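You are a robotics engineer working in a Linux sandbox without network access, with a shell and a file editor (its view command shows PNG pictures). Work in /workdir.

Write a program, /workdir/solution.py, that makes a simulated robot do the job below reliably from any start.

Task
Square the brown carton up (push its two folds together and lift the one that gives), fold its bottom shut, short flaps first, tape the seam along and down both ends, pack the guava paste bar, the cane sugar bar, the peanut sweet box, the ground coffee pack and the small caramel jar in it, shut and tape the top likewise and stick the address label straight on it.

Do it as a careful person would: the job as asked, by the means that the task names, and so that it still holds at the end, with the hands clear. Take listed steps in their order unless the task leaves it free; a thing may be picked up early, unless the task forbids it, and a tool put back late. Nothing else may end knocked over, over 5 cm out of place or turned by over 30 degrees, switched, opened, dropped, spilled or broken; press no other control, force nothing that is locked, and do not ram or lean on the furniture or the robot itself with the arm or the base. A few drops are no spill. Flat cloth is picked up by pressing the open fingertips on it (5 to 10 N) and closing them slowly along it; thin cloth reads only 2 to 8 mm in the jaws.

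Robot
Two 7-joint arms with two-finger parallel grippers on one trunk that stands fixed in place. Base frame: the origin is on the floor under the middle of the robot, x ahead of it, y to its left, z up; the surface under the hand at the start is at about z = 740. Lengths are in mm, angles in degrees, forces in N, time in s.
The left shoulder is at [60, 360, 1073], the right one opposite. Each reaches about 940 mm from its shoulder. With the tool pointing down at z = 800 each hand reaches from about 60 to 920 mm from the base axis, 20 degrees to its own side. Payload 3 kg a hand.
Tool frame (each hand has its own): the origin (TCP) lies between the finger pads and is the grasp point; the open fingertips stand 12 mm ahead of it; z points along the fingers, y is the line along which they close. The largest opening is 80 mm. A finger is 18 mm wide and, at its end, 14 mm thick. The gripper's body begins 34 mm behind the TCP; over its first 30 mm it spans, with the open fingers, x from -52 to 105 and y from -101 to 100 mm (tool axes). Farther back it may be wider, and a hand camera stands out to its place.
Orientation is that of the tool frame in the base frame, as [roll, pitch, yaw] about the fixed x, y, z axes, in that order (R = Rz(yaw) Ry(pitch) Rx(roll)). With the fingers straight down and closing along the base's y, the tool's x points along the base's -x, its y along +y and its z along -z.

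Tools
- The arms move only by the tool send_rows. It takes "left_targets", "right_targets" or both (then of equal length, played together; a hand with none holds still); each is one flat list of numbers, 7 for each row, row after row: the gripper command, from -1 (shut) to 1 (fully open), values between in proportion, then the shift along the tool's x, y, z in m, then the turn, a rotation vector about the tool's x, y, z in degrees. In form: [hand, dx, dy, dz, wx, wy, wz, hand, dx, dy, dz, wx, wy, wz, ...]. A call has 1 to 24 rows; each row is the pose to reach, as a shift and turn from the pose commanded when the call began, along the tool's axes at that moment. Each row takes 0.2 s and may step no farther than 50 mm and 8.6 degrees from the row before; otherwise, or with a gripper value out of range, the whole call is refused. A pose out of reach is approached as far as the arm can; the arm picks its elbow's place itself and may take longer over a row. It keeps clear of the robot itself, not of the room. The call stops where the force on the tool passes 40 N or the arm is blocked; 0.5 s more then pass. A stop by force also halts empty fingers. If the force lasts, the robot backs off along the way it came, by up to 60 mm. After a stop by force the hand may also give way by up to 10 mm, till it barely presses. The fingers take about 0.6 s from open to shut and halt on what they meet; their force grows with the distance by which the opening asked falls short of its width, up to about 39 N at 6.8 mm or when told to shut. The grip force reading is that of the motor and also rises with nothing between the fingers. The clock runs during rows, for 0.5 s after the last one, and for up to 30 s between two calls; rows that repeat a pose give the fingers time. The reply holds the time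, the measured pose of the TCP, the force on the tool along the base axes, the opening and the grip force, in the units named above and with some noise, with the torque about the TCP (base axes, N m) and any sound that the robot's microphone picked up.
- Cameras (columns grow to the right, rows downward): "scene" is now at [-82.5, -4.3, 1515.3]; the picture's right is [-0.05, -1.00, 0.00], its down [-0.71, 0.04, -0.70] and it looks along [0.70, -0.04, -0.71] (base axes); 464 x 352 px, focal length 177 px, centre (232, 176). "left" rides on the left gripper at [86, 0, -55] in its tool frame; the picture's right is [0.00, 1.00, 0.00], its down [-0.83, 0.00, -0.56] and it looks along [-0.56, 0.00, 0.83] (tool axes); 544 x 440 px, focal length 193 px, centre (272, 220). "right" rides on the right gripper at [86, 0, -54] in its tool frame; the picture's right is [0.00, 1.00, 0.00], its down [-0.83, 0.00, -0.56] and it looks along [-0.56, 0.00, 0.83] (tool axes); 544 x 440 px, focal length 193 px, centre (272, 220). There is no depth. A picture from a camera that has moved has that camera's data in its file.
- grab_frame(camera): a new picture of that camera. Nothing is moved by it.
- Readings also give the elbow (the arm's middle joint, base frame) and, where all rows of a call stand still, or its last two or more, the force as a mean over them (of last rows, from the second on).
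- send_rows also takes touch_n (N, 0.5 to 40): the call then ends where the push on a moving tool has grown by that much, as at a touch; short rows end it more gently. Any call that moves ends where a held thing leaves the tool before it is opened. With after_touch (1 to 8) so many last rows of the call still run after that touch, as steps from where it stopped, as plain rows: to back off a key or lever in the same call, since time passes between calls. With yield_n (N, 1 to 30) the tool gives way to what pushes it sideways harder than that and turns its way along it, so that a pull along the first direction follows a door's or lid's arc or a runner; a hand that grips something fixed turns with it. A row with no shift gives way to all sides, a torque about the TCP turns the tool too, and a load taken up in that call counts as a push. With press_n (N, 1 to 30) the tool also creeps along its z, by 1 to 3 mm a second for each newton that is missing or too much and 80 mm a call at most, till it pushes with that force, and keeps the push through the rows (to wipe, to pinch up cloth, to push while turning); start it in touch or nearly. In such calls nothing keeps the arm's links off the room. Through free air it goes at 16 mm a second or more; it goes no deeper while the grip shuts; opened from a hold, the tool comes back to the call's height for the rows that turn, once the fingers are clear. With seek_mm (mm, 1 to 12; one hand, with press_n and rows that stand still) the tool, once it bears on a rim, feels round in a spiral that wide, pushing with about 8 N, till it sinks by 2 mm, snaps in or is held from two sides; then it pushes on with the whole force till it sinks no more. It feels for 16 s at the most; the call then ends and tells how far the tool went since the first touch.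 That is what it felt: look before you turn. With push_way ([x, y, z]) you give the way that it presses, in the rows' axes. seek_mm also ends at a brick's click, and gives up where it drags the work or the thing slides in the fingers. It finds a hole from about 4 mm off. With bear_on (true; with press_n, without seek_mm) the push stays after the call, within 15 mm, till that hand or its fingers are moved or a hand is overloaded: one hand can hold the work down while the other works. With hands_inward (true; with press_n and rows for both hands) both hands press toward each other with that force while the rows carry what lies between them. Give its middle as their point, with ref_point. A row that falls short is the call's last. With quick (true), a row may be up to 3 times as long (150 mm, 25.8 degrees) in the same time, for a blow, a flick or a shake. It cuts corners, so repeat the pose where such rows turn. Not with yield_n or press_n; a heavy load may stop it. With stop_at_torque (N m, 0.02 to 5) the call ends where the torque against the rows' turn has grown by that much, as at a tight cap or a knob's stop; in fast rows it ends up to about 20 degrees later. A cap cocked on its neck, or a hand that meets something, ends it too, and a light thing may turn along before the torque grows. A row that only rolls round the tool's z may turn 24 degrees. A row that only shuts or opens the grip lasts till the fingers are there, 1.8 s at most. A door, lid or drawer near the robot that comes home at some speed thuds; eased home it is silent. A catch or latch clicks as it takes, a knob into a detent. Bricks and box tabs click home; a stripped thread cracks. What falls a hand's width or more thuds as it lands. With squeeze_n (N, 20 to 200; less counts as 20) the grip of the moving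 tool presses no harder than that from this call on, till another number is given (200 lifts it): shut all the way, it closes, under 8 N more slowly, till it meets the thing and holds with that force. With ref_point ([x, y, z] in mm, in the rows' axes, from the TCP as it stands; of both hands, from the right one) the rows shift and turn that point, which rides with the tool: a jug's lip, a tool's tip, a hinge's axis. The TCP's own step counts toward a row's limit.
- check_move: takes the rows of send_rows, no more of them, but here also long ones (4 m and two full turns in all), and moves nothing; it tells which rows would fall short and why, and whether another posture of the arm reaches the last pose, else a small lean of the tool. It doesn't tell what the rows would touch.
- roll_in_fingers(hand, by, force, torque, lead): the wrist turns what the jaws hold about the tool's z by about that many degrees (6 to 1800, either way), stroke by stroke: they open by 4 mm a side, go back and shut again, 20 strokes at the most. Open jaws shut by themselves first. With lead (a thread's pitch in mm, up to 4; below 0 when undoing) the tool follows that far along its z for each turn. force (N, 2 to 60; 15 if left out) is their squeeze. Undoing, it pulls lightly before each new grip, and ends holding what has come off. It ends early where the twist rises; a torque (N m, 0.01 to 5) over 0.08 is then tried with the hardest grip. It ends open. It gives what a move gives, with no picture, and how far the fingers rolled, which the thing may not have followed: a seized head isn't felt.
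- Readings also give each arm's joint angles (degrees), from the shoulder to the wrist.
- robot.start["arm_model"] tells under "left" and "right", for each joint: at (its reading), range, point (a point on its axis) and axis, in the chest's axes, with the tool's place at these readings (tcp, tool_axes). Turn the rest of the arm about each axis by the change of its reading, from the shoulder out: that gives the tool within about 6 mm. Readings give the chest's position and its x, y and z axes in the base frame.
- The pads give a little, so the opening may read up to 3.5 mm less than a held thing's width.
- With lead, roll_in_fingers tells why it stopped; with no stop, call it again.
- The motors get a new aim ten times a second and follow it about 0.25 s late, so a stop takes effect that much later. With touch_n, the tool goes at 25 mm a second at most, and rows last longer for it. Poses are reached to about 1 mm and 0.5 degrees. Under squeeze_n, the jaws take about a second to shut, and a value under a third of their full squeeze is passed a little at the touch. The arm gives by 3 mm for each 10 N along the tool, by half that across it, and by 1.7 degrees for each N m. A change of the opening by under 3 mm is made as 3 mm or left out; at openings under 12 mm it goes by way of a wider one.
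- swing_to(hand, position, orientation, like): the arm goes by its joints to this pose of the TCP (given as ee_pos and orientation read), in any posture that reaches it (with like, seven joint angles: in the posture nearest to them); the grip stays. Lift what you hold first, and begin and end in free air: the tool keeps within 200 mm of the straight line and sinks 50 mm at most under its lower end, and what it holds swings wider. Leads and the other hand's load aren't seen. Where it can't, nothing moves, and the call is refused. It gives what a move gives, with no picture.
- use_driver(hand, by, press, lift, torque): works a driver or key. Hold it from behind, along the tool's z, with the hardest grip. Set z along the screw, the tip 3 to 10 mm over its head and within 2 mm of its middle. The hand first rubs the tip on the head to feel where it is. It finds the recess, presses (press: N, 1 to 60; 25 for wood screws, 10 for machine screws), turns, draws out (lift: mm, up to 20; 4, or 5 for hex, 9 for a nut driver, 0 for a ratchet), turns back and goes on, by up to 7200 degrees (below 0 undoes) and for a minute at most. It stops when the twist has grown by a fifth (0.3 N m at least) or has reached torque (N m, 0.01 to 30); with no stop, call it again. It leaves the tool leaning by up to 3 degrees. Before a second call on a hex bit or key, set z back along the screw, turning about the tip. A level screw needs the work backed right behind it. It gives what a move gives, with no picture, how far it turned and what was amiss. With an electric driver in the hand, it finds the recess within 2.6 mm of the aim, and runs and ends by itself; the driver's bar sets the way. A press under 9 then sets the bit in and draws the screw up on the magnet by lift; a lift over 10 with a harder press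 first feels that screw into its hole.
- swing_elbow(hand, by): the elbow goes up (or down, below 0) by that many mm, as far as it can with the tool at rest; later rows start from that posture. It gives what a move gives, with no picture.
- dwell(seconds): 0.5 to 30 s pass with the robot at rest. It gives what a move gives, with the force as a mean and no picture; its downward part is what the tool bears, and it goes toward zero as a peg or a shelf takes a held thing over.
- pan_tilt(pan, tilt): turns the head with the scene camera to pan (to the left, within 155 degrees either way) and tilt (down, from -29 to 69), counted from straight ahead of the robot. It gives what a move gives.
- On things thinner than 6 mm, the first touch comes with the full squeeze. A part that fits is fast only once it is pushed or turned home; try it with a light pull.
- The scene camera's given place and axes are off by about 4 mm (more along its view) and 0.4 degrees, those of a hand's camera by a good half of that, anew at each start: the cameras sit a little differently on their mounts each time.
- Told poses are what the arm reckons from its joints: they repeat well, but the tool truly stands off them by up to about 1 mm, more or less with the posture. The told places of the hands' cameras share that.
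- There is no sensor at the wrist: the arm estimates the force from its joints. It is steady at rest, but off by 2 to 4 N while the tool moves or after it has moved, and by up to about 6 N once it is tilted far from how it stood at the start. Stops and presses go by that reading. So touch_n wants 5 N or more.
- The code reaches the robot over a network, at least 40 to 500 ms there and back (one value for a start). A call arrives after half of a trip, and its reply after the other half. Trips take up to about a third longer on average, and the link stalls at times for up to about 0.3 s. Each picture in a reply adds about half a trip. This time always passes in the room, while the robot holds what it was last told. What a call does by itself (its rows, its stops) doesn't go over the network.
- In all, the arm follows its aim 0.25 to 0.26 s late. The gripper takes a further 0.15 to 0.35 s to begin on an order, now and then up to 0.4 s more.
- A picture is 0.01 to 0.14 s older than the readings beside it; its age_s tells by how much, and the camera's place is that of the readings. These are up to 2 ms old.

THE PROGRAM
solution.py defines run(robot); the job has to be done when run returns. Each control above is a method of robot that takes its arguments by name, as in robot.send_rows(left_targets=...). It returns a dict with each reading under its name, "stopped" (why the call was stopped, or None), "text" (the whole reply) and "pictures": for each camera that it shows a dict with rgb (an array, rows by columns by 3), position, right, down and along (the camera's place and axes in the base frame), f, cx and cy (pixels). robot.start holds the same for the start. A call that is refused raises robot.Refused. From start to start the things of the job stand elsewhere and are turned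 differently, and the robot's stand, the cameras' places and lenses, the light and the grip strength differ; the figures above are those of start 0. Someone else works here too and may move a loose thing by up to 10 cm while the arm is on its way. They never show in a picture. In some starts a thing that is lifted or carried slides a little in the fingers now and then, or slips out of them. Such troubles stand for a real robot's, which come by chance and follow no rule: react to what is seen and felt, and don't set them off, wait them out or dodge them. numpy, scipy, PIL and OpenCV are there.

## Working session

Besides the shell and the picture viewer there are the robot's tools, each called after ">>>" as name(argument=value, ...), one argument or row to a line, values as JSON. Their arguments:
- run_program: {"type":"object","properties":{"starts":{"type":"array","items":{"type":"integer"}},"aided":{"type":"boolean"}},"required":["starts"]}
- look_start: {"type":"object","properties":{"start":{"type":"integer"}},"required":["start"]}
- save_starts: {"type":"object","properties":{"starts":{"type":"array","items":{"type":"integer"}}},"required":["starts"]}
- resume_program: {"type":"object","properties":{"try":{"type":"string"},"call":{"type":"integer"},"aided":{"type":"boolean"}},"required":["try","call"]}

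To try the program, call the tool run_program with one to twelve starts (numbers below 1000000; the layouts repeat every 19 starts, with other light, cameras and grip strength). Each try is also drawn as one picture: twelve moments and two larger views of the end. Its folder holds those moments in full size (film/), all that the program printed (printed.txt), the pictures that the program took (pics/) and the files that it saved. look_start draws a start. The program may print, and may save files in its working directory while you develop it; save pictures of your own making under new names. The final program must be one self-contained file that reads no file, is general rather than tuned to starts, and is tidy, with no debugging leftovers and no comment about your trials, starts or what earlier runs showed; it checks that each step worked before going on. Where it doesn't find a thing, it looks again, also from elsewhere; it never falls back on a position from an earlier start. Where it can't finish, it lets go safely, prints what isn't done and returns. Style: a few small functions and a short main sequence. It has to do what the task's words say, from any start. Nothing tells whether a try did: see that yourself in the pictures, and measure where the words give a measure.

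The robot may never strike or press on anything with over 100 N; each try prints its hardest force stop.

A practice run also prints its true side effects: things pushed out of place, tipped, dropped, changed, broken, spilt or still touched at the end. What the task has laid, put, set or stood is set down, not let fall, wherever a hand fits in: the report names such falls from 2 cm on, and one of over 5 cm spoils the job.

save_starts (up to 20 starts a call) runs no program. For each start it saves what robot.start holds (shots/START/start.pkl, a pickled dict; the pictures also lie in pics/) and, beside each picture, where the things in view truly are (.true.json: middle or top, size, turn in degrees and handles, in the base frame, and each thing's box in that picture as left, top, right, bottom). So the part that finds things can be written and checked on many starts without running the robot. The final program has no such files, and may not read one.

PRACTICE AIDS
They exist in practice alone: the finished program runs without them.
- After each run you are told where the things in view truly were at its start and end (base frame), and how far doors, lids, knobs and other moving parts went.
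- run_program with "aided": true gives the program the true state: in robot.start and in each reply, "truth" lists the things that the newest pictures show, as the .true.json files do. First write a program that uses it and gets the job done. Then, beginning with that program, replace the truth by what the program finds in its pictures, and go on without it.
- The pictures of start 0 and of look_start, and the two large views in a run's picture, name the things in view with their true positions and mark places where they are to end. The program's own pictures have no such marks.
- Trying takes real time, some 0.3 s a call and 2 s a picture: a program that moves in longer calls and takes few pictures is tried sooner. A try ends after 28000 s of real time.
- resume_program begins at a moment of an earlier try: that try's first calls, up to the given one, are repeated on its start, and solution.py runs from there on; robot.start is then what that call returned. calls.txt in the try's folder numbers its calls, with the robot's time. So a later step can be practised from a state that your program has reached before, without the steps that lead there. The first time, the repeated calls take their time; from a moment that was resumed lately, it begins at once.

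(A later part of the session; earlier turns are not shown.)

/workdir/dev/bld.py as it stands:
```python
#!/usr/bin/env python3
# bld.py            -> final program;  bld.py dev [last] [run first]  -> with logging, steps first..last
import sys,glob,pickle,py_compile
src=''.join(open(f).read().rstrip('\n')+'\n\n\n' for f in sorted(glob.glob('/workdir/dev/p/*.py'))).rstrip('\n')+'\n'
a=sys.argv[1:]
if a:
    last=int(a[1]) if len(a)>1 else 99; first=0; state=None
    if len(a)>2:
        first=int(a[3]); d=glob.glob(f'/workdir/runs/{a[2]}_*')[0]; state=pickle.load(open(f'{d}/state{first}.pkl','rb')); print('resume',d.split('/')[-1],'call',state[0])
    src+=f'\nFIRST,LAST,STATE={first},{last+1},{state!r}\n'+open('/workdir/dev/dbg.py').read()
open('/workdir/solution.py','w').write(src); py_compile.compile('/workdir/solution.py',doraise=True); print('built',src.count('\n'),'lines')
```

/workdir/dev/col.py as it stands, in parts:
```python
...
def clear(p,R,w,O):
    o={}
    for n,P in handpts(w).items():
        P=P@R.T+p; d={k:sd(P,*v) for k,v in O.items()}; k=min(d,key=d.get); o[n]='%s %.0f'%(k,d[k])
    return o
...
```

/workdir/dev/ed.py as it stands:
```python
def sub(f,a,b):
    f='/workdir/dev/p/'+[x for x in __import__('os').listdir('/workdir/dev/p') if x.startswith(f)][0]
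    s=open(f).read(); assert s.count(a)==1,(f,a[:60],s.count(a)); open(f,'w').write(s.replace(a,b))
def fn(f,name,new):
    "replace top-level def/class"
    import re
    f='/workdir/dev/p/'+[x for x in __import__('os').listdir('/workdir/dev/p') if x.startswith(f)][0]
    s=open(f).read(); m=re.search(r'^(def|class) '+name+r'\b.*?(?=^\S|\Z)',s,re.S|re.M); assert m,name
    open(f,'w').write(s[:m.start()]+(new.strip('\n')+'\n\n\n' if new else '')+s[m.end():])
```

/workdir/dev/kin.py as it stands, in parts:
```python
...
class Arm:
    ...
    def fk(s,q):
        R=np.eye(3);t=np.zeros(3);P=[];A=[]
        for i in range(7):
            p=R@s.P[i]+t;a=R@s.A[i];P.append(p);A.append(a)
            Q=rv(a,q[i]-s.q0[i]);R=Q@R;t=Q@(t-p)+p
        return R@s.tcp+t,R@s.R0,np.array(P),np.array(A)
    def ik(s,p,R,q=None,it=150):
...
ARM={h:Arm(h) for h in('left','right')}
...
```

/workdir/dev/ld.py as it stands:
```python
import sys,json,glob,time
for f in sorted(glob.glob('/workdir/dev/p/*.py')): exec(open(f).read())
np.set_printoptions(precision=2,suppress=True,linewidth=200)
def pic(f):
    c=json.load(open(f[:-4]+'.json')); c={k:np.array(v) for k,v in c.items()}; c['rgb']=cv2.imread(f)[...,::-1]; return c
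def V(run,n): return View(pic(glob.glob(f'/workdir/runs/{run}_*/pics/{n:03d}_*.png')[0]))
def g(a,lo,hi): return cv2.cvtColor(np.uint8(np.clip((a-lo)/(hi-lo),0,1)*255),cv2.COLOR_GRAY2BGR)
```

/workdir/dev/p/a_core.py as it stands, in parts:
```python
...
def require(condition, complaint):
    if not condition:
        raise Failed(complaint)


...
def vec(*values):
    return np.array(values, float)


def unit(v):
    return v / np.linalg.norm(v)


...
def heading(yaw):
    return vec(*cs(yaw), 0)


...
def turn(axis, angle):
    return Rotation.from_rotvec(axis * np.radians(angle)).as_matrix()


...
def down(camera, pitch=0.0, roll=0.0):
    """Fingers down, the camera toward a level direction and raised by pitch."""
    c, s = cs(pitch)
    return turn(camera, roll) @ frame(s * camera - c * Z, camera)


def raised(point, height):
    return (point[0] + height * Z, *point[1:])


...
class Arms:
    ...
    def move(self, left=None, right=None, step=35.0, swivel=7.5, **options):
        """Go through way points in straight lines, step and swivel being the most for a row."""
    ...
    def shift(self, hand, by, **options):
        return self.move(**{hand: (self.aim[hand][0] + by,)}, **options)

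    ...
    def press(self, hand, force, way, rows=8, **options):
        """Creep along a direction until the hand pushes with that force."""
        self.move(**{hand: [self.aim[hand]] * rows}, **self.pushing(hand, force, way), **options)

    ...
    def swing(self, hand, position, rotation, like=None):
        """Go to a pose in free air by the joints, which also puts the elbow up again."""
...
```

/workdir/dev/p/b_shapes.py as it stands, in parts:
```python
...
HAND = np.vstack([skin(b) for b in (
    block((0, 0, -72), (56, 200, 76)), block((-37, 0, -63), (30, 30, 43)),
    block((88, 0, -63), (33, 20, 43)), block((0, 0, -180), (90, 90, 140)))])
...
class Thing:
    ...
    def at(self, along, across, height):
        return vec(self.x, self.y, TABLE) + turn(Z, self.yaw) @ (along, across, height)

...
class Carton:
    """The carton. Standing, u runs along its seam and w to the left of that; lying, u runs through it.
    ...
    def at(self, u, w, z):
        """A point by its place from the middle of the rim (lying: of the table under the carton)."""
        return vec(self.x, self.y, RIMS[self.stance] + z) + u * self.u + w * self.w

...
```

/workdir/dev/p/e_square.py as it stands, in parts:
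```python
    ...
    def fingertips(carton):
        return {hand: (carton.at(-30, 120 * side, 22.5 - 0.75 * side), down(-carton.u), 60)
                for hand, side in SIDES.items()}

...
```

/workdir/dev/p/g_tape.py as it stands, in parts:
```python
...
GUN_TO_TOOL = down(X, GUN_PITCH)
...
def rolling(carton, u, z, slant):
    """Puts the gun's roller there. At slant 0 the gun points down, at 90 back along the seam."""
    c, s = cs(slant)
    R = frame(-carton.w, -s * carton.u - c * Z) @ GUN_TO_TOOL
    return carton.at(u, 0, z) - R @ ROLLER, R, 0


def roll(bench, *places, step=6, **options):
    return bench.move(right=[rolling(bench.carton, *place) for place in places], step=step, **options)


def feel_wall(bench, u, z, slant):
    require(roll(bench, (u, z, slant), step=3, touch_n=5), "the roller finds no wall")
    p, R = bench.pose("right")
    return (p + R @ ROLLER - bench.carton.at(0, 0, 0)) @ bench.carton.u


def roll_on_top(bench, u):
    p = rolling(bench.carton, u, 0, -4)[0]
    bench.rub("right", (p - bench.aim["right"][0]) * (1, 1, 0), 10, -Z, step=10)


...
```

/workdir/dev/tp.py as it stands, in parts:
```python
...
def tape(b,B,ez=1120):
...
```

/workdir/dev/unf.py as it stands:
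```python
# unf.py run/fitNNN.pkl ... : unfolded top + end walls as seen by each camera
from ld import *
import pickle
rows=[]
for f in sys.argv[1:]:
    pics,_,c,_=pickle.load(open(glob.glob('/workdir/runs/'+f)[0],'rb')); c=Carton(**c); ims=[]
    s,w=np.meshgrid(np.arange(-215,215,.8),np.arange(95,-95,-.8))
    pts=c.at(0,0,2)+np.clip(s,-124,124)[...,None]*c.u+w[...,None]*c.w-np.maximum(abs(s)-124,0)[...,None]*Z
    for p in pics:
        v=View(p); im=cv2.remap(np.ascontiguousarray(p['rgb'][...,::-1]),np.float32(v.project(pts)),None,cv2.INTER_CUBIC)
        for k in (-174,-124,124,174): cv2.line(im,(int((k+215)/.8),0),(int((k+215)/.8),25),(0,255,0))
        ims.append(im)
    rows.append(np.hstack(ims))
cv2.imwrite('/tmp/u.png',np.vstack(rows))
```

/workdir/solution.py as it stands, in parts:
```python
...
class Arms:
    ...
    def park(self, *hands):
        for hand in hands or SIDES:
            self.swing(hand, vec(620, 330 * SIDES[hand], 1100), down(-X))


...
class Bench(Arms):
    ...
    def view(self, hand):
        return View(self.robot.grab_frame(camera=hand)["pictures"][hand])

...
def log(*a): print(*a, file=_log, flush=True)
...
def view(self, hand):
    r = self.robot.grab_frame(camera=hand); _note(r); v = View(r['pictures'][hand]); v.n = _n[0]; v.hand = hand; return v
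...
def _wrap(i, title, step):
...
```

>>> resume_program(
  try="098_start0",
  call=197,
  aided=true,
)

```text
start 0: the program ran to its end; ended at 776 s after 156 calls; force stops 1, the hardest at 40 N; side effects: sweets carton back top is still touched; yard tape gun is still touched; picture: runs/099_start0/film.png
truly, at the start (base frame, mm): guava paste bar middle [575.0, 258.0, 756.0], turned -54.0 degrees; brown carton inside top [665.0, 75.0, 828.0], turned -90.0 degrees; cane sugar bar middle [755.0, 309.0, 754.0], turned -83.0 degrees; peanut sweet box middle [847.0, 295.0, 757.0], turned 52.0 degrees; ground coffee pack middle [794.0, 488.0, 759.0], turned 75.0 degrees; small caramel jar middle [665.0, 386.0, 770.0], turned -84.0 degrees; address label middle [695.0, -485.0, 815.0], turned -90.0 degrees; brown carton back bottom flap middle [616.0, -95.0, 752.0], turned to 0.0 degrees (shut 90.0, open 0.0); brown carton right bottom flap middle [620.0, -130.0, 745.0], turned to -0.0 degrees (shut 90.0, open 0.0); brown carton back wall middle [710.0, -95.0, 752.0], turned to 178.0 degrees (shut 90.0, open 0.0); brown carton front bottom flap middle [616.0, 75.0, 742.0], turned to 0.0 degrees (shut 90.0, open 0.0); brown carton left bottom flap middle [620.0, 110.0, 749.0], turned to 0.0 degrees (shut 90.0, open 0.0); brown carton left wall middle [710.0, 110.0, 749.0], turned to 2.0 degrees (shut 90.0, open 0.0); brown carton back top flap middle [804.0, -95.0, 752.0], turned to 0.0 degrees (shut 90.0, open 0.0); red tape gun middle [724.0, -316.0, 769.0], turned 2.0 degrees; brown carton front top flap middle [804.0, 75.0, 742.0], turned to 0.0 degrees (shut 90.0, open 0.0)
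truly, at the end (base frame, mm): brown carton middle [571.0, -94.0, 792.0], turned 133.0 degrees; address label middle [695.0, -485.0, 815.0], turned -90.0 degrees; brown carton back top flap middle [664.0, -2.0, 843.0], turned to 90.3 degrees (shut 90.0, open 0.0); brown carton back wall middle [695.0, 27.0, 792.0], turned to 91.6 degrees (shut 90.0, open 0.0); red tape gun middle [581.0, 28.0, 1000.0], turned 1.0 degrees; brown carton front top flap middle [602.0, -64.0, 843.0], turned to 90.3 degrees (shut 90.0, open 0.0); brown carton back bottom flap middle [664.0, -2.0, 742.0], turned to 90.0 degrees (shut 90.0, open 0.0); brown carton left wall middle [716.0, -123.0, 792.0], turned to 88.4 degrees (shut 90.0, open 0.0); brown carton right wall middle [551.0, 57.0, 792.0], turned to 88.4 degrees (shut 90.0, open 0.0); leaflet middle [1069.0, 0.0, 873.0], turned -90.0 degrees
truly, parts that move: brown carton back bottom flap turns from 90 (shut) to 0 (open) degrees: 0 at the start, 0 to 90.3 on the way, 90 at the end; brown carton right bottom flap turns from 90 (shut) to 0 (open) degrees: -0 at the start, -0 to 90 on the way, 89.8 at the end; brown carton back wall turns from 90 (shut) to 0 (open) degrees: 178 at the start, 91.6 to 178 on the way, 91.6 at the end; brown carton front bottom flap turns from 90 (shut) to 0 (open) degrees: 0 at the start, 0 to 90.3 on the way, 90 at the end; brown carton left bottom flap turns from 90 (shut) to 0 (open) degrees: 0 at the start, 0 to 90 on the way, 89.7 at the end; brown carton left wall turns from 90 (shut) to 0 (open) degrees: 2 at the start, 2 to 88.4 on the way, 88.4 at the end; brown carton back top flap turns from 90 (shut) to 0 (open) degrees: 0 at the start, -96.8 to 90.3 on the way, 90.3 at the end; brown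 carton front top flap turns from 90 (shut) to 0 (open) degrees: 0 at the start, -97.1 to 90.3 on the way, 90.3 at the end
ended: stopped in row 3 (right hand): the force on the tool passed its limit at 40 N (the readings are from
```

```bash
cd /workdir; cut -c1-200 runs/099_start0/log.txt | sed -n '9,250p'
```

```text
STEP 11 pack the ground coffee pack n=205 t=457
  206 t461 lookouts>swing l[620 330 1100] F[1 1 1] w49.6 q[3 1 0 113 0 66 3]
FIT 207 ground c 0.88 792 489 75 | err -2.0 1.0 0.2 tilt 0
  208 t465 approach>swing l[786 467 996] F[0 1 0] w49.6 q[-2 36 -6 80 -6 61 -109]
  209 t467 lift_goods>approach l[787 468 907] F[1 1 0] w71.6
FIT 210 ground c 0.99 795 490 75 | err 0.8 2.5 -0.3 tilt 0
  211 t469 lift_goods>take l[792 485 817] F[0 1 0] w71.6
  212 t471 lift_goods>take l[795 491 778] F[1 -2 0] w71.6
  213 t473 take>grip l[795 490 778] F[1 -1 1] w50.6
  214 t475 pack>lift_goods l[794 490 819] F[1 1 -3] w50.6
  215 t477 pack l[744 490 970] F[1 1 -1] w50.6
  216 t478 pack>swing l[640 250 1000] F[3 1 -1] w50.6 q[-2 12 13 115 -3 54 -77]
  217 t481 pack l[665 -84 991] F[1 2 0] w50.6
  218 t483 pack>set_down l[666 -84 856] F[0 2 0] w50.6
  219 t486 pack>set_down l[665 -85 796] F[1 1 1] w50.6
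  220 t488 set_down>grip l[665 -85 796] F[1 2 2] w61.6
  221 t490 pack>set_down l[665 -84 995] F[1 2 -2] w61.6
STEP 12 pack the peanut sweet box n=221 t=490
  222 t493 lookouts>swing l[620 330 1100] F[2 0 -1] w61.6 q[4 1 -1 113 0 66 3]
FIT 223 peanut s 0.98 846 296 53 | err -1.5 0.8 0.6 tilt 0
  224 t497 approach>swing l[832 278 992] F[2 1 0] w61.6 q[12 45 -7 64 -4 66 -118]
  225 t499 lift_goods>approach l[832 278 902] F[2 1 0] w64.6
FIT 226 peanut s 1.00 848 296 53 | err 1.5 0.8 0.6 tilt 0
  227 t501 lift_goods>take l[845 290 814] F[1 1 1] w64.6
  228 t503 lift_goods>take l[848 295 773] F[-1 2 0] w64.6
  229 t505 take>grip l[848 296 774] F[-1 2 0] w44.6
  230 t507 pack>lift_goods l[848 296 814] F[1 1 -1] w44.6
  231 t509 pack l[798 296 969] F[-2 -1 -2] w44.6
  232 t511 pack>swing l[640 251 1000] F[1 2 -2] w44.6 q[-2 12 13 114 -4 54 -77]
  233 t513 pack l[578 10 991] F[1 2 -1] w44.6
  234 t515 pack>set_down l[578 9 854] F[0 1 -1] w44.6
  235 t518 pack>set_down l[578 10 794] F[1 2 -1] w44.6
  236 t520 set_down>grip l[578 10 794] F[0 2 0] w54.6
  237 t522 pack>set_down l[579 10 994] F[2 0 -1] w54.6
STEP 13 pack the guava paste bar n=237 t=522
  238 t525 lookouts>swing l[620 330 1100] F[2 1 0] w54.6 q[2 1 1 113 0 66 3]
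FIT 239 guava pa 0.99 567 259 -56 | err -4.2 0.8 -0.2 tilt 0
  240 t529 approach>swing l[535 306 975] F[3 1 -1] w54.6 q[2 -8 2 147 43 32 92]
  241 t530 lift_goods>approach l[535 306 885] F[2 0 0] w67.6
FIT 242 guava pa 1.00 572 257 -56 | err 0.8 -1.2 -0.4 tilt 0
  243 t532 lift_goods>take l[563 271 804] F[1 0 -1] w67.6
  244 t535 lift_goods>take l[571 257 768] F[1 0 0] w67.6
  245 t537 take>grip l[571 257 768] F[1 0 1] w47.8
  246 t538 pack>lift_goods l[571 257 808] F[2 1 -4] w47.8
  247 t540 pack l[521 258 969] F[2 2 -2] w47.8
  248 t545 pack>swing l[640 251 1000] F[2 1 -2] w47.8 q[-2 12 13 115 -3 54 -77]
  249 t548 pack l[650 -11 990] F[1 3 -2] w47.8
  250 t549 pack>set_down l[650 -11 834] F[0 2 -2] w47.8
  251 t553 pack>set_down l[651 -9 773] F[0 1 -2] w47.8
  252 t554 set_down>grip l[650 -10 773] F[1 1 0] w57.8
  253 t556 pack>set_down l[650 -10 973] F[0 2 -1] w57.8
STEP 14 pack the cane sugar bar n=253 t=556
  254 t559 lookouts>swing l[620 330 1099] F[3 -1 0] w57.8 q[4 1 -1 113 0 66 3]
FIT 255 cane sug 0.95 752 308 -83 | err -2.5 -0.5 -0.2 tilt 0
  256 t563 approach>swing l[746 365 971] F[0 -1 -1] w57.8 q[-20 31 17 94 21 58 80]
  257 t564 lift_goods>approach l[746 365 881] F[2 -1 0] w69.8
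FIT 258 cane sug 0.99 754 308 -83 | err -0.8 -1.0 -0.2 tilt 0
  259 t566 lift_goods>take l[753 326 799] F[2 1 -1] w69.8
  260 t568 lift_goods>take l[754 308 764] F[3 0 0] w69.8
  261 t570 take>grip l[754 308 764] F[3 0 0] w49.8
  262 t572 pack>lift_goods l[754 309 804] F[2 1 -2] w49.8
  263 t574 pack l[703 308 969] F[3 0 -3] w49.8
  264 t578 pack>swing l[640 251 1000] F[2 1 -2] w49.8 q[-4 12 15 115 -4 54 -76]
  265 t581 pack l[650 -11 991] F[0 2 -2] w49.8
  266 t582 pack>set_down l[650 -12 861] F[0 3 -2] w49.8
  267 t586 pack>set_down l[651 -10 801] F[0 1 -1] w49.8
  268 t588 set_down>grip l[651 -10 801] F[0 1 0] w59.8
  269 t590 pack>set_down l[650 -10 1001] F[2 1 -1] w59.8
STEP 15 pack the small caramel jar n=269 t=590
  270 t593 lookouts>swing l[620 331 1100] F[1 1 0] w59.8 q[2 1 1 113 0 66 3]
FIT 271 small ca 0.69 662 386 0 | err -2.8 -0.2 0.0 tilt 0
FIT 271 small ca 0.69 662 386 0 | err -2.8 -0.2 0.0 tilt 0
FIT 271 small ca 0.69 662 386 0 | err -2.8 -0.2 0.0 tilt 0
  272 t599 approach>swing l[605 385 1002] F[1 0 -1] w59.8 q[37 -4 -41 143 -3 14 -181]
  273 t600 lift_goods>approach l[605 386 913] F[1 2 1] w71.8
FIT 274 small ca 0.81 666 385 0 | err 1.2 -1.2 0.0 tilt 0
  275 t602 lift_goods>take l[649 384 832] F[0 1 0] w71.8
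  276 t604 lift_goods>take l[667 385 796] F[2 1 1] w71.8
  277 t606 take>grip l[667 385 796] F[2 1 0] w50.8
  278 t608 pack>lift_goods l[667 384 836] F[1 2 -4] w50.8
  279 t610 pack l[616 385 970] F[1 2 -2] w50.8
  280 t613 pack>swing l[640 251 1000] F[1 2 -1] w50.8 q[1 12 10 115 -2 54 -78]
  281 t618 pack l[594 -64 990] F[3 -1 -2] w50.8
  282 t619 pack>set_down l[594 -64 861] F[1 0 -3] w50.8
  283 t622 pack>set_down l[593 -63 801] F[3 0 -2] w50.8
  284 t624 set_down>grip l[593 -63 801] F[3 0 -1] w62.0
  285 t626 pack>set_down l[592 -63 1001] F[2 -1 -1] w62.0
STEP 16 fold the short top flaps n=285 t=626
  286 t629 fold_short_flaps>swing l[485 129 998] F[2 1 1] w62.0 q[21 -6 7 136 1 49 -19]
  287 t631 shut_short_flaps>fold_short_flaps l[485 128 874] F[1 0 0] w49.8
  288 t633 fold_short_flaps>swing r[777 -186 998] F[0 -1 -2] w50.0 q[12 39 3 72 -2 69 -118]
  289 t635 shut_short_flaps>fold_short_flaps r[776 -187 873] F[-1 0 0] w50.0
  290 t640 shut_short_flaps>fold_short_flaps l[574 32 900] F[-1 3 1] w49.8 r[688 -91 900] F[2 -3 1] w50.2
  291 t644 shut_short_flaps>fold_short_flaps l[584 20 844] F[4 -4 4] w49.8 r[676 -78 843] F[-3 2 2] w50.0
  292 t646 shut_short_flaps>fold_short_flaps l[578 26 827] F[3 -1 3] w49.8 r[681 -83 826] F[0 4 0] w50.2
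  293 t648 shut_short_flaps>fold_short_flaps l[572 33 959] F[1 0 0] w49.8 r[688 -91 960] F[-2 0 -1] w50.0
  294 t650 shut_short_flaps>fold_short_flaps l[623 126 1014] F[1 1 0] w49.8 r[602 -219 1013] F[0 0 -1] w50.0
  295 t652 measure_carton>swing l[600 191 1191] F[0 0 -2] w49.8 q[11 -3 0 107 23 73 -86]
  296 t654 measure_carton>swing r[600 -249 1191] F[2 0 -1] w50.0 q[2 -4 2 108 23 76 -91]
FIT 297 card 0.98 upright 632 -33 -47.4 c92 flaps [64 64 -52 -52] | true in [634 -35 748] yaw 133.0 bw [695 27 792] bbf=90 btf=-48 fbf=90 ftf=-49 lbf=90 ltf=64 lw=88 rbf=90 rtf=68
STEP 17 fold the long top flaps n=298 t=654
  299 t658 fold_long_flaps>swing l[706 35 1013] F[0 1 0] w49.8 q[25 35 3 77 -2 68 -110]
  300 t660 fold_long_flaps>swing r[492 -162 1013] F[1 1 0] w50.0 q[11 -12 13 144 10 39 -25]
  301 t662 shut_long_flaps>fold_long_flaps l[669 2 908] F[1 -1 -1] w80.0
  302 t664 shut_long_flaps>fold_long_flaps l[669 1 850] F[1 1 2] w79.6
  303 t666 fold_long_flaps>fold r[492 -161 863] F[-1 -1 1] w50.0
  304 t669 fold_long_flaps>fold r[559 -104 920] F[-3 -1 0] w50.0
  305 t671 fold_long_flaps>fold r[574 -91 916] F[-2 -1 2] w50.0
  306 t673 fold_long_flaps>fold r[598 -69 886] F[-1 -1 7] w50.0
  307 t675 fold_long_flaps>fold r[605 -63 861] F[-2 0 8] w50.0
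  308 t677 shut_long_flaps>fold_long_flaps l[706 34 973] F[2 0 -2] w80.0
  309 t679 fold_long_flaps>fold l[773 97 864] F[2 0 0] w49.8
  310 t682 fold_long_flaps>fold l[705 38 920] F[3 1 -1] w49.8
  311 t684 fold_long_flaps>fold l[690 26 915] F[5 0 -2] w49.8
  312 t686 fold_long_flaps>fold l[666 3 886] F[3 -2 6] w49.8
  313 t688 fold_long_flaps>fold l[660 -3 860] F[3 0 7] w49.8
  314 t691 shut_long_flaps>fold_long_flaps l[742 69 1012] F[2 1 -1] w49.8 r[522 -134 1013] F[-1 0 0] w50.0
  315 t694 measure_carton>swing l[600 187 1190] F[2 0 -1] w49.8 q[8 -3 3 107 23 73 -86]
  316 t696 measure_carton>swing r[600 -252 1190] F[0 -1 -1] w50.0 q[-3 -4 7 108 23 76 -92]
FIT 317 card 0.97 upright 633 -32 -47.4 c92 flaps [91 91 42 54] | true in [634 -35 748] yaw 133.0 bw [695 28 792] bbf=90 btf=41 fbf=90 ftf=50 lbf=90 ltf=88 lw=88 rbf=90 rtf=88
STEP 18 tape the top n=318 t=696
  319 t701 lookouts>swing r[620 -330 1100] F[0 0 0] w50.0 q[-4 1 7 113 0 66 3]
FIT 320 tape gun 0.86 628 -316 2 | err 0.0 0.0 -0.1 tilt 0
  321 t706 approach>swing r[620 -317 976] F[-1 0 1] w50.0 q[-7 3 11 141 -8 10 -171]
  322 t708 take_gun>approach r[621 -316 886] F[0 1 0] w40.0
FIT 323 tape gun 0.84 626 -318 1 | err -2.0 -1.5 -0.7 tilt 0
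  324 t710 take_gun>take r[659 -316 805] F[-1 0 1] w40.0
  325 t712 take_gun>take r[676 -316 769] F[-1 0 0] w40.0
  326 t714 take>grip r[676 -316 769] F[0 0 0] w21.8
  327 t716 tape_shut>take_gun r[676 -317 799] F[0 1 -5] w21.8
  328 t718 tape_shut>take_gun r[676 -317 1068] F[-2 0 -6] w21.8
  329 t723 tape_shut>tape_far_end r[781 -292 1130] F[0 1 -2] w21.8
  330 t726 tape_far_end>swing r[867 -286 1050] F[0 -1 -3] w21.8 q[-42 61 61 78 35 42 -42]
  331 t728 tape_far_end>swing l[674 101 1012] F[3 0 1] w49.8 q[31 19 -10 104 10 48 -31]
  332 t730 tape_shut>tape_far_end l[586 21 919] F[0 0 0] w80.0
  333 t732 tape_shut>tape_far_end l[586 19 866] F[2 2 9] w79.6
  334 t735 tape_far_end>press l[586 19 858] F[-5 5 24] w79.0
  335 t739 tape_far_end>roll r[850 -267 866] F[-1 -1 -3] w21.8
  336 t741 feel_wall>roll r[844 -262 867] F[0 -2 -3] w21.8 heard: rip stopped in row 6 (right hand): the force on the tool changed by as much as was asked; the commanded pose now l
  337 t743 tape_far_end>roll r[848 -268 893] F[7 -7 -5] w21.8 heard: snap, rip
  338 t747 tape_far_end>roll r[795 -209 1014] F[-1 -1 -5] w21.8
  339 t749 tape_far_end>elbow r[795 -208 1014] F[-1 -1 -4] w21.8 q[-55 82 80 102 -52 14 -8]
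  340 t751 tape_far_end>roll r[761 -171 1036] F[-1 -2 -4] w21.8
  341 t752 tape_far_end>elbow r[761 -172 1036] F[0 -2 -4] w21.8 q[-56 82 82 106 -88 16 15]
  342 t754 tape_far_end>roll r[727 -135 1046] F[0 -2 5] w21.8 heard: rip
  343 t756 tape_far_end>press r[728 -136 1046] F[0 -2 7] w21.8
  344 t759 roll_on_top>rub r[662 -64 1046] F[1 -3 4] w21.8 heard: rip, rip
  345 t761 tape_shut>tape_seam_and_near_end l[585 21 879] F[0 0 -1] w80.0
  346 t765 tape_shut>tape_seam_and_near_end l[702 5 889] F[2 1 0] w20.4
  347 t767 tape_shut>tape_seam_and_near_end l[696 -1 860] F[2 0 6] w20.2
  348 t770 tape_seam_and_near_end>press l[696 -1 860] F[-4 3 20] w20.2
  349 t773 roll_on_top>rub r[569 34 1045] F[-3 -11 3] w21.8 the left forearm leant on something, up to 16 N heard: rip, rip
  350 t774 tape_seam_and_near_end>roll r[565 41 1044] F[-2 0 -3] w21.8 the left forearm leant on something, up to 19 N stopped in row 3 (right hand): the force on the tool passed its limit at 40 N (th
FAIL 18 tape the top Failed stopped in row 3 (right hand): the force on the tool passed its limit at 40 N (the readings are from after the stop); the commanded pose is now the measured one @ tape_shut
    bbf=90 btf=90 fbf=90 ftf=90 lbf=90 ltf=90 lw=88 rbf=90 rtf=90
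```

```bash
cd /workdir/dev; cat > t3.py <<'E'
import kin
from ld import *
def follow(h,q,ways,n=8):
    A=kin.ARM[h]; p0,R0,_,_=A.fk(np.radians(q)); out=[]
    for p,R in ways:
        rv=Rotation.from_matrix(R0.T@R).as_rotvec()
        for k in np.arange(1,n+1)/n:
            q,e,a,P=A.ik(p0+(p-p0)*k,R0@Rotation.from_rotvec(rv*k).as_matrix(),q)
        p0,R0=p,R; out.append((q,P,e))
    return out
def seg(p,a,b):
    t=np.clip((p-a)@(b-a)/((b-a)@(b-a)),0,1); return np.linalg.norm(p-a-t*(b-a))
def gunclear(c,P):
    o=[]
    for u,z,s in [(25,14,-4),(-30,14,-4),(-80,14,-4),(-120,14,-4),(-134,14,-35),(-140,0,-55),(-136,-3,-68),(-130,-52,-70),(-131,-52,-40)]:
        p,R,_=rolling(c,u,z,s); G=R@GUN_TO_TOOL.T
        pts=[p+G@(a,0,0) for a in (-112,-50,0)]+[p+G@(79+50*x,29+50*y,25) for x,y in map(cs,range(0,360,45))]
        o.append(round(min(min(seg(x,P[3],P[4]),seg(x,P[1],P[3])) for x in pts)))
    return o
if __name__=='__main__':
  for c,q in ((Carton(633,-32,-47.4,'upright'),[31,19,-10,104,10,48,-31]),(Carton(622,-15,-45.4,'bottom up'),[13,11,8,103,3,57,-26])):
    R=down(-c.u,-10)
    for name,R2,u in (('cam+w30',down(c.w,-30),20),('cam+w40',down(c.w,-40),60),('cam-u roll',turn(c.u,-35)@down(-c.u,0),60),('cam-u roll',turn(c.u,-25)@down(-c.u,0),30),('cam+u roll',turn(c.u,-35)@down(c.u,0),60),('diag',down(unit(c.w-c.u),-30),40)):
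        o=follow('left',q,[(c.at(-70,0,19),R),(c.at(-70,20,80),R),(c.at(-50,90,80),R2),(c.at(u,66,15),R2)])
        qq,P,e=o[-1]; print(name,np.round(qq),'elbow',np.round(P[3]),'wrist',np.round(P[4]),round(e),gunclear(c,P))
E
python3 t3.py
```

```text
cam+w30 [  15.   57.   14.   63.   16.   74. -120.] elbow [ 354.  263. 1176.] wrist [ 692.   98. 1059.] 0 [166, 140, 120, 104, 46, 120, 161, 202, 108]
cam+w40 [  11.   80.   37.   30.    0.   90. -113.] elbow [ 367.  249. 1064.] wrist [ 732.  106. 1038.] 10 [183, 159, 137, 120, 59, 26, 86, 144, 41]
cam-u roll [ 11.  74.  33.  38.   0.  85. -23.] elbow [ 369.  256. 1091.] wrist [ 724.   94. 1047.] 9 [169, 148, 129, 114, 58, 51, 111, 169, 57]
cam-u roll [ 25.  57.  -0.  62.  24.  73. -32.] elbow [ 342.  231. 1177.] wrist [ 684.   76. 1066.] 0 [141, 115, 94, 78, 27, 125, 151, 195, 106]
cam+u roll [  11.   74.   33.   38.    0.   85. -203.] elbow [ 369.  256. 1091.] wrist [ 724.   94. 1047.] 10 [169, 148, 129, 114, 58, 52, 111, 170, 58]
diag [ 17.  47.  12.  86.  30.  40. -90.] elbow [ 329.  262. 1230.] wrist [ 625.   90. 1037.] 0 [159, 114, 84, 72, 34, 115, 129, 168, 107]
cam+w30 [   7.   47.   22.   72.   13.   75. -116.] elbow [ 336.  294. 1234.] wrist [ 678.  123. 1140.] 0 [171, 145, 129, 115, 59, 102, 156, 198, 98]
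cam+w40 [  11.   65.   23.   42.   17.   91. -113.] elbow [ 366.  268. 1140.] wrist [ 730.  121. 1123.] 0 [184, 162, 142, 126, 72, 29, 71, 128, 51]
cam-u roll [ 15.  60.  14.  48.  20.  87. -25.] elbow [ 357.  260. 1164.] wrist [ 718.  107. 1133.] 0 [166, 146, 127, 112, 58, 43, 92, 148, 52]
cam-u roll [ 15.  46.  12.  71.  15.  74. -26.] elbow [ 328.  270. 1237.] wrist [ 672.  103. 1146.] 0 [151, 126, 107, 93, 35, 101, 149, 192, 92]
cam+u roll [   8.   62.   29.   48.    7.   86. -201.] elbow [ 364.  277. 1158.] wrist [ 720.  113. 1130.] 0 [172, 153, 135, 122, 72, 46, 88, 144, 61]
diag [  9.  36.  19.  93.  24.  43. -83.] elbow [ 302.  294. 1282.] wrist [ 610.  116. 1116.] 0 [167, 123, 93, 80, 34, 112, 125, 163, 89]
```

```bash
cd /workdir/dev; cat > t4.py <<'E'
from t3 import *
def sweep(c):
    pts=[]
    for u,z,s in [(25,14,-4),(-10,14,-4),(-45,14,-4),(-80,14,-4),(-120,14,-4),(-125,14,-15),(-130,14,-25),(-134,14,-35),(-138,8,-45),(-140,0,-55),(-136,-3,-68),(-130,-52,-70),(-131,-52,-55),(-131,-52,-40)]:
        p,R,_=rolling(c,u,z,s); G=R@GUN_TO_TOOL.T
        pts+=[p+G@(a,0,14) for a in (-112,-80,-50,0)]+[p+G@(a,0,-14) for a in (-112,-80,-50,0)]+[p+G@(79+54*x,29+54*y,-29) for x,y in map(cs,range(0,360,45))]+[p+G@(a,l,-29) for a in (20,100,190) for l in(-42,10)]
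    return np.array(pts)
def sd(p,a,b):
    t=np.clip((p-a)@(b-a)/((b-a)@(b-a)),0,1); return np.linalg.norm(p-a-t[:,None]*(b-a),axis=1).min()
from scipy.spatial import cKDTree
cases=[(Carton(633,-32,-47.4,'upright'),[31,19,-10,104,10,48,-31]),(Carton(622,-15,-45.4,'bottom up'),[13,11,8,103,3,57,-26]),(Carton(628,-118,-51,'upright'),[31,25,0,95,10,55,-26]),(Carton(628,66,-38,'upright'),[25,15,0,110,10,48,-26]),(Carton(628,66,-38,'bottom up'),[13,11,8,103,3,57,-26])]
res=[]
for u in (-40,-10,20):
  for d in (0,25,45):
    for lean in (30,42,55):
      row=[]
      for c,q in cases:
        R=down(-c.u,-10); R2=down(heading(c.yaw+90+d),-lean); S=sweep(c)
        o=follow('left',q,[(c.at(-70,0,19),R),(c.at(-70,20,80),R),(c.at(-70,110,80),R2),(c.at(u,66,15),R2)],5)
        qq,P,e=o[-1]; hand=cKDTree(HAND@R2.T+c.at(u,66,15)).query(S)[0].min()
        row.append((round(min(sd(S,P[3],P[4]),sd(S,P[1],P[3]))),round(hand),round(qq[5])))
      print(u,d,lean,row)
E
python3 t4.py
```

```text
-40 0 30 [(57, 14, 66), (57, 14, 69), (67, 14, 70), (66, 14, 59), (55, 14, 67)]
-40 0 42 [(73, 26, 76), (80, 26, 78), (81, 26, 79), (91, 26, 69), (70, 26, 76)]
-40 0 55 [(87, 41, 87), (90, 41, 87), (84, 41, 91), (107, 41, 80), (88, 41, 87)]
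-40 25 30 [(46, 5, 49), (45, 5, 53), (60, 5, 50), (52, 5, 43), (40, 5, 52)]
-40 25 42 [(66, 7, 54), (67, 7, 57), (86, 7, 53), (77, 7, 50), (57, 7, 58)]
-40 25 55 [(92, 12, 62), (86, 12, 64), (106, 12, 58), (98, 12, 59), (78, 12, 67)]
-40 45 30 [(25, 2, 35), (26, 2, 39), (42, 2, 34), (34, 2, 30), (18, 2, 38)]
-40 45 42 [(42, 3, 37), (44, 3, 41), (64, 3, 33), (52, 3, 35), (32, 3, 42)]
-40 45 55 [(70, 5, 42), (60, 5, 46), (84, 5, 34), (73, 5, 43), (54, 5, 51)]
-10 0 30 [(49, 14, 69), (52, 14, 72), (54, 14, 75), (63, 14, 61), (51, 14, 69)]
-10 0 42 [(61, 26, 79), (70, 26, 80), (53, 26, 87), (85, 26, 71), (64, 26, 78)]
-10 0 55 [(64, 41, 91), (77, 41, 90), (56, 41, 94), (98, 41, 81), (81, 41, 88)]
-10 25 30 [(44, 4, 51), (42, 4, 54), (54, 4, 53), (49, 4, 45), (40, 4, 53)]
-10 25 42 [(60, 5, 56), (63, 5, 58), (78, 5, 56), (74, 5, 51), (54, 5, 58)]
-10 25 55 [(84, 10, 63), (80, 10, 64), (95, 10, 60), (94, 10, 59), (72, 10, 67)]
-10 45 30 [(27, 2, 37), (24, 2, 40), (37, 2, 37), (29, 2, 31), (21, 2, 39)]
-10 45 42 [(39, 3, 38), (40, 3, 41), (61, 3, 35), (50, 3, 35), (29, 3, 42)]
-10 45 55 [(63, 4, 42), (59, 4, 46), (79, 4, 35), (71, 4, 42), (47, 4, 50)]
20 0 30 [(34, 14, 74), (44, 14, 75), (13, 14, 90), (58, 14, 64), (45, 14, 71)]
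20 0 42 [(45, 26, 85), (53, 26, 84), (47, 26, 86), (79, 26, 73), (57, 26, 80)]
20 0 55 [(10, 41, 101), (60, 41, 94), (41, 41, 92), (87, 41, 84), (68, 41, 90)]
20 25 30 [(38, 5, 54), (38, 5, 56), (46, 5, 58), (47, 5, 47), (39, 5, 54)]
20 25 42 [(53, 8, 58), (58, 8, 60), (63, 8, 60), (69, 8, 52), (50, 8, 59)]
20 25 55 [(75, 15, 64), (73, 15, 65), (80, 15, 64), (89, 15, 60), (66, 15, 67)]
20 45 30 [(28, 4, 39), (21, 4, 41), (32, 4, 41), (26, 4, 33), (23, 4, 40)]
20 45 42 [(35, 5, 39), (36, 5, 41), (56, 5, 37), (45, 5, 35), (28, 5, 42)]
20 45 55 [(57, 4, 43), (57, 4, 45), (71, 4, 37), (69, 4, 41), (42, 4, 49)]
```

```bash
cd /workdir/dev; python3 - <<'E'
from ed import sub,fn
fn('g','tape_far_end','''
def hold_flaps(bench, u):
    """Keep both long flaps, and the carton with them, down with the left fingertips."""
    carton = bench.carton
    bench.move(left=[(carton.at(u, 120, 150), None, 80), (carton.at(u, 0, 120),), (carton.at(u, 0, 75),)])
    bench.move(left=(carton.at(u, 0, 19),), step=8)
    bench.press("left", 24, -Z, rows=10, bear_on=True)


def release_flaps(bench):
    bench.shift("left", 36 * Z, step=6)
    bench.move(left=[raised(bench.aim["left"], 60), (vec(620, bench.carton.y + 400, 1100),)])


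def tape_far_end(bench):
    """Roll up the far wall and onto the top. Gives where the roller meets that wall."""
    carton = bench.carton
    slant, elbow = (62, 1120) if carton.stance == "bottom up" else (57, 1100)
    p, R, _ = rolling(carton, 175, -50, slant)
    bench.move(right=(vec(780, carton.y - 260, 1130), rolling(carton, 0, 0, 0)[1]))
    bench.swing("right", vec(*p[:2], 1050), R, [5 + carton.yaw, 62, 55, 70, 35, 45, -35])
    bench.swing("left", carton.at(-70, 120, 170), down(-carton.u, -10))
    hold_flaps(bench, -70)
    roll(bench, (175, -50, slant), (152, -50, slant), step=20)
    wall = feel_wall(bench, 120, -50, slant)
    roll(bench, *[(wall - 5.5, -50, slant)] * 2, (wall - 5.5, -25, slant + 5), (wall - 5.5, 1, slant + 8))
    roll(bench, (wall + 2, 2, slant + 8), (wall, 11, 50), (wall - 8, 18, 25), step=12)
    bench.elbow("right", elbow)
    roll(bench, (wall - 15, 18, 10), step=12)
    bench.elbow("right", elbow)
    roll(bench, (wall - 19, 18, -4), (wall - 19, 15, -4), step=12)
    bench.press("right", 10, -Z, rows=5)
    return wall
''')
fn('g','tape_seam_and_near_end','''
def tape_seam_and_near_end(bench, wall):
    """Roll along the seam, the left hand giving way, then down the near wall, and cut the tape."""
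    carton = bench.carton
    roll_on_top(bench, 25)
    release_flaps(bench)
    roll_on_top(bench, wall + 17)
    roll(bench, (wall + 15, 18, -4), (wall + 2, 14, -35), (wall - 5, -3, -68), step=12)
    hold_flaps(bench, 40)
    wall = feel_wall(bench, wall + 15, -3, -68)
    roll(bench, *[(wall + 7, -3, -68)] * 2, (wall + 7, -52, -70))
    bench.sounds.clear()
    for slant in (-60, -52, -46, -40):
        roll(bench, (wall + 5, -52, slant))
    require("snap" in bench.sounds, "the tape is not cut")
    roll(bench, (wall - 15, -52, -55))
    release_flaps(bench)
    bench.move(right=[rolling(carton, wall - 20, 50, -70), (carton.at(-120, 0, 100), turn(Z, carton.yaw) @ GUN_TO_TOOL)])
''')
E
./bld.py dev 99 099 18
```

```text
resume 099_start0 call 318
built 1261 lines
```

>>> resume_program(
  try="099_start0",
  call=318,
  aided=true,
)

```text
start 0: the program ran to its end; ended at 835 s after 58 calls; force stops 0; side effects: none; picture: runs/100_start0/film.png
truly, at the start (base frame, mm): guava paste bar middle [575.0, 258.0, 756.0], turned -54.0 degrees; brown carton inside top [665.0, 75.0, 828.0], turned -90.0 degrees; cane sugar bar middle [755.0, 309.0, 754.0], turned -83.0 degrees; peanut sweet box middle [847.0, 295.0, 757.0], turned 52.0 degrees; ground coffee pack middle [794.0, 488.0, 759.0], turned 75.0 degrees; small caramel jar middle [665.0, 386.0, 770.0], turned -84.0 degrees; address label middle [695.0, -485.0, 815.0], turned -90.0 degrees; brown carton back bottom flap middle [616.0, -95.0, 752.0], turned to 0.0 degrees (shut 90.0, open 0.0); brown carton right bottom flap middle [620.0, -130.0, 745.0], turned to -0.0 degrees (shut 90.0, open 0.0); brown carton back wall middle [710.0, -95.0, 752.0], turned to 178.0 degrees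 (shut 90.0, open 0.0); brown carton front bottom flap middle [616.0, 75.0, 742.0], turned to 0.0 degrees (shut 90.0, open 0.0); brown carton left bottom flap middle [620.0, 110.0, 749.0], turned to 0.0 degrees (shut 90.0, open 0.0); brown carton left wall middle [710.0, 110.0, 749.0], turned to 2.0 degrees (shut 90.0, open 0.0); brown carton back top flap middle [804.0, -95.0, 752.0], turned to 0.0 degrees (shut 90.0, open 0.0); red tape gun middle [724.0, -316.0, 769.0], turned 2.0 degrees; brown carton front top flap middle [804.0, 75.0, 742.0], turned to 0.0 degrees (shut 90.0, open 0.0)
truly, at the end (base frame, mm): brown carton middle [576.0, -98.0, 792.0], turned 132.0 degrees; address label middle [695.0, -485.0, 815.0], turned -90.0 degrees; label feeder middle [721.0, -485.0, 777.0], turned -90.0 degrees; red tape gun middle [724.0, -295.0, 769.0], turned 2.0 degrees; brown carton right top flap middle [587.0, 21.0, 839.0], turned to 90.0 degrees (shut 90.0, open 0.0); brown carton back top flap middle [670.0, -8.0, 843.0], turned to 90.3 degrees (shut 90.0, open 0.0); brown carton right wall middle [557.0, 52.0, 792.0], turned to 88.4 degrees (shut 90.0, open 0.0); brown carton left wall middle [720.0, -129.0, 792.0], turned to 88.4 degrees (shut 90.0, open 0.0); brown carton left top flap middle [691.0, -98.0, 839.0], turned to 90.0 degrees (shut 90.0, open 0.0); brown carton front top flap middle [608.0, -69.0, 843.0], turned to 90.3 degrees (shut 90.0, open 0.0); brown carton back wall middle [702.0, 21.0, 792.0], turned to 91.6 degrees (shut 90.0, open 0.0)
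truly, parts that move: brown carton back bottom flap turns from 90 (shut) to 0 (open) degrees: 0 at the start, 0 to 90 on the way, 90 at the end; brown carton right bottom flap turns from 90 (shut) to 0 (open) degrees: -0 at the start, -0 to 89.9 on the way, 89.7 at the end; brown carton back wall turns from 90 (shut) to 0 (open) degrees: 178 at the start, 91.6 to 178 on the way, 91.6 at the end; brown carton front bottom flap turns from 90 (shut) to 0 (open) degrees: 0 at the start, 0 to 90.1 on the way, 90 at the end; brown carton left bottom flap turns from 90 (shut) to 0 (open) degrees: 0 at the start, 0 to 89.8 on the way, 89.7 at the end; brown carton left wall turns from 90 (shut) to 0 (open) degrees: 2 at the start, 2 to 88.4 on the way, 88.4 at the end; brown carton back top flap turns from 90 (shut) to 0 (open) degrees: 0 at the start, -48.7 to 90.3 on the way, 90.3 at the end; brown carton front top flap turns from 90 (shut) to 0 (open) degrees: 0 at the start, -48.8 to 90.3 on the way, 90.3 at the end
ended: a pose was out of reach
```

```bash
cd /workdir; cut -c1-200 runs/100_start0/log.txt | sed -n '19,250p'
```

```text
  336 t740 feel_wall>roll r[843 -261 867] F[1 -3 -3] w21.8 heard: rip, snap, rip stopped in row 7 (right hand): the force on the tool changed by as much as was asked; the commanded pose now l
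  337 t743 tape_far_end>roll r[848 -266 894] F[7 -7 -3] w21.8 heard: snap, rip
  338 t746 tape_far_end>roll r[795 -206 1014] F[0 -1 -4] w21.8 heard: rip
  339 t749 tape_far_end>elbow r[795 -207 1014] F[0 -1 -4] w21.8 q[-55 82 80 103 -52 14 -8]
  340 t750 tape_far_end>roll r[761 -170 1035] F[0 -1 -4] w21.8
  341 t752 tape_far_end>elbow r[760 -170 1036] F[0 -2 -4] w21.8 q[-56 83 82 106 -91 16 17]
  342 t754 tape_far_end>roll r[727 -135 1044] F[0 -1 3] w21.8
  343 t756 tape_far_end>press r[728 -135 1044] F[0 -1 6] w21.8
  344 t758 roll_on_top>rub r[662 -63 1044] F[2 -3 7] w21.8 heard: rip, rip
  345 t760 tape_seam_and_near_end>release_flaps l[586 20 883] F[0 0 -2] w80.0 heard: rip
  346 t764 tape_seam_and_near_end>release_flaps l[619 368 1098] F[2 1 0] w80.0
  347 t767 roll_on_top>rub r[570 38 1044] F[-1 -2 8] w21.8 heard: rip, rip
  348 t772 tape_seam_and_near_end>roll r[435 185 937] F[-2 -1 -3] w21.8
  349 t777 tape_seam_and_near_end>hold_flaps l[659 -60 916] F[1 1 1] w80.0
  350 t779 tape_seam_and_near_end>hold_flaps l[660 -61 861] F[1 1 1] w80.0
  351 t782 hold_flaps>press l[661 -61 859] F[-8 7 24] w79.6
  352 t784 feel_wall>roll r[439 179 937] F[-3 0 -4] w21.8 heard: rip stopped in row 6 (right hand): the force on the tool changed by as much as was asked; the commanded pose now l
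  353 t787 tape_seam_and_near_end>roll r[438 180 884] F[-4 6 -4] w22.0 heard: rip, snap, rip
  354 t789 tape_seam_and_near_end>roll r[451 166 910] F[-3 3 -4] w22.0
  355 t791 tape_seam_and_near_end>roll r[463 153 929] F[-4 2 -4] w22.0
  356 t792 tape_seam_and_near_end>roll r[474 142 941] F[-5 3 -3] w22.0
  357 t794 tape_seam_and_near_end>roll r[484 130 952] F[-4 3 -3] w22.0 heard: snap
  358 t797 tape_seam_and_near_end>roll r[448 171 922] F[-2 -2 -2] w22.0
  359 t799 tape_seam_and_near_end>release_flaps l[660 -60 881] F[3 1 0] w80.0
  360 t803 tape_seam_and_near_end>release_flaps l[621 368 1097] F[2 0 0] w80.0
  361 t808 tape_shut>tape_seam_and_near_end r[553 57 944] F[0 1 -4] w21.8
  362 t812 tape_shut>put_gun_down r[679 -315 800] F[0 0 -4] w21.8
  363 t814 tape_shut>put_gun_down r[680 -314 769] F[1 0 -2] w21.8
  364 t816 put_gun_down>grip r[680 -314 769] F[1 0 0] w39.8
  365 t818 tape_shut>put_gun_down r[678 -315 999] F[0 0 0] w39.8
  366 t820 measure_carton>swing l[600 188 1190] F[2 -1 -2] w80.0 q[24 -3 -13 107 22 73 -85]
  367 t824 measure_carton>swing r[600 -252 1190] F[0 -2 -1] w39.8 q[-9 -4 12 107 24 76 -92]
FIT 368 card 0.98 upright 638 -38 -48.6 c93 flaps [90 88 106 82] | true in [640 -40 748] yaw 132.0 bw [702 21 792] bbf=90 btf=90 fbf=90 ftf=90 lbf=90 ltf=90 lw=88 rbf=90 rtf=90
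STEP 19 stick the label on n=369 t=824
  370 t828 lookouts>swing r[620 -331 1100] F[0 1 -1] w39.8 q[-10 1 13 113 0 66 3]
FIT 371 address  1.00 692 -484 0 | err -3.0 1.0 0.2 tilt 0
  372 t832 approach>swing r[544 -486 999] F[-1 0 1] w39.8 q[62 -21 -81 161 1 -24 -118]
  373 t834 take_label>approach r[544 -484 949] F[-1 -1 -2] w29.8 right hand out of reach, approached as far as the arm can: row 2 (row 2: joint 6 at its end (1 is at the shoul
FAIL 19 stick the label on Failed a pose was out of reach @ stick_label>take_label>approach>move><genexpr>>play>call>call>require
    bbf=90 btf=90 fbf=90 ftf=90 lbf=90 ltf=90 lw=88 rbf=90 rtf=90
```

```bash
cd /workdir/dev; python3 unf.py 100_start0/fit368.pkl
```

```text
(no output)
```

View /tmp/u.png

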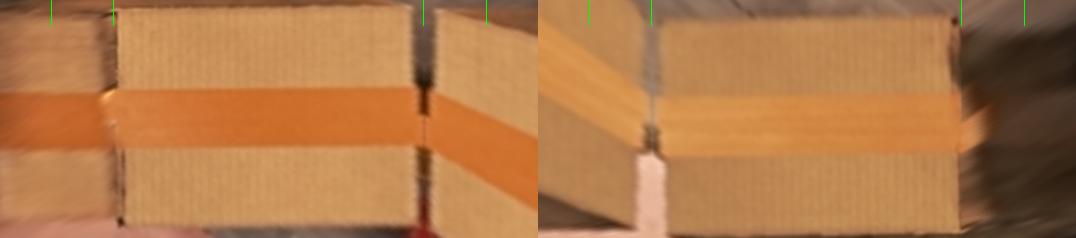

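```bash
cd /workdir/dev; cat > x.py <<'E'
def extra(bench):
    c = bench.carton
    bench.park("left")
    R = down(-c.u, 25)
    bench.swing("right", vec(760, c.y - 260, 1000), down(-Y, 0))
    for k, (p, R) in enumerate(((c.at(250, -60, 90), down(c.u, -20)), (c.at(130, -200, 40), down(-c.w, -20)))):
        try: bench.swing("right", p + 80 * Z, R); bench.move(right=(p,))
        except Exception as e: log('x', str(e)[:100])
        cv2.imwrite(f'x{k}.png', np.ascontiguousarray(bench.view("right").picture['rgb'][..., ::-1]))
    bench.park("right")
    p, R = c.at(-200, 0, 60), down(-c.u, -20)
    bench.swing("left", p + 100 * Z, R); bench.move(left=(p,))
    cv2.imwrite(f'x2.png', np.ascontiguousarray(bench.view("left").picture['rgb'][..., ::-1]))
E
cat > bx.sh <<'E'
#!/bin/bash
# bx.sh run step : state of that step, then x.py's extra(bench)
cd /workdir/dev; ./bld.py dev 99 $1 $2; (cat x.py; echo 'STEPS = [("x", _wrap(99, "x", extra))]') >> ../solution.py
E
chmod +x bx.sh; ./bx.sh 100 19
```

```text
resume 100_start0 call 369
built 1261 lines
```

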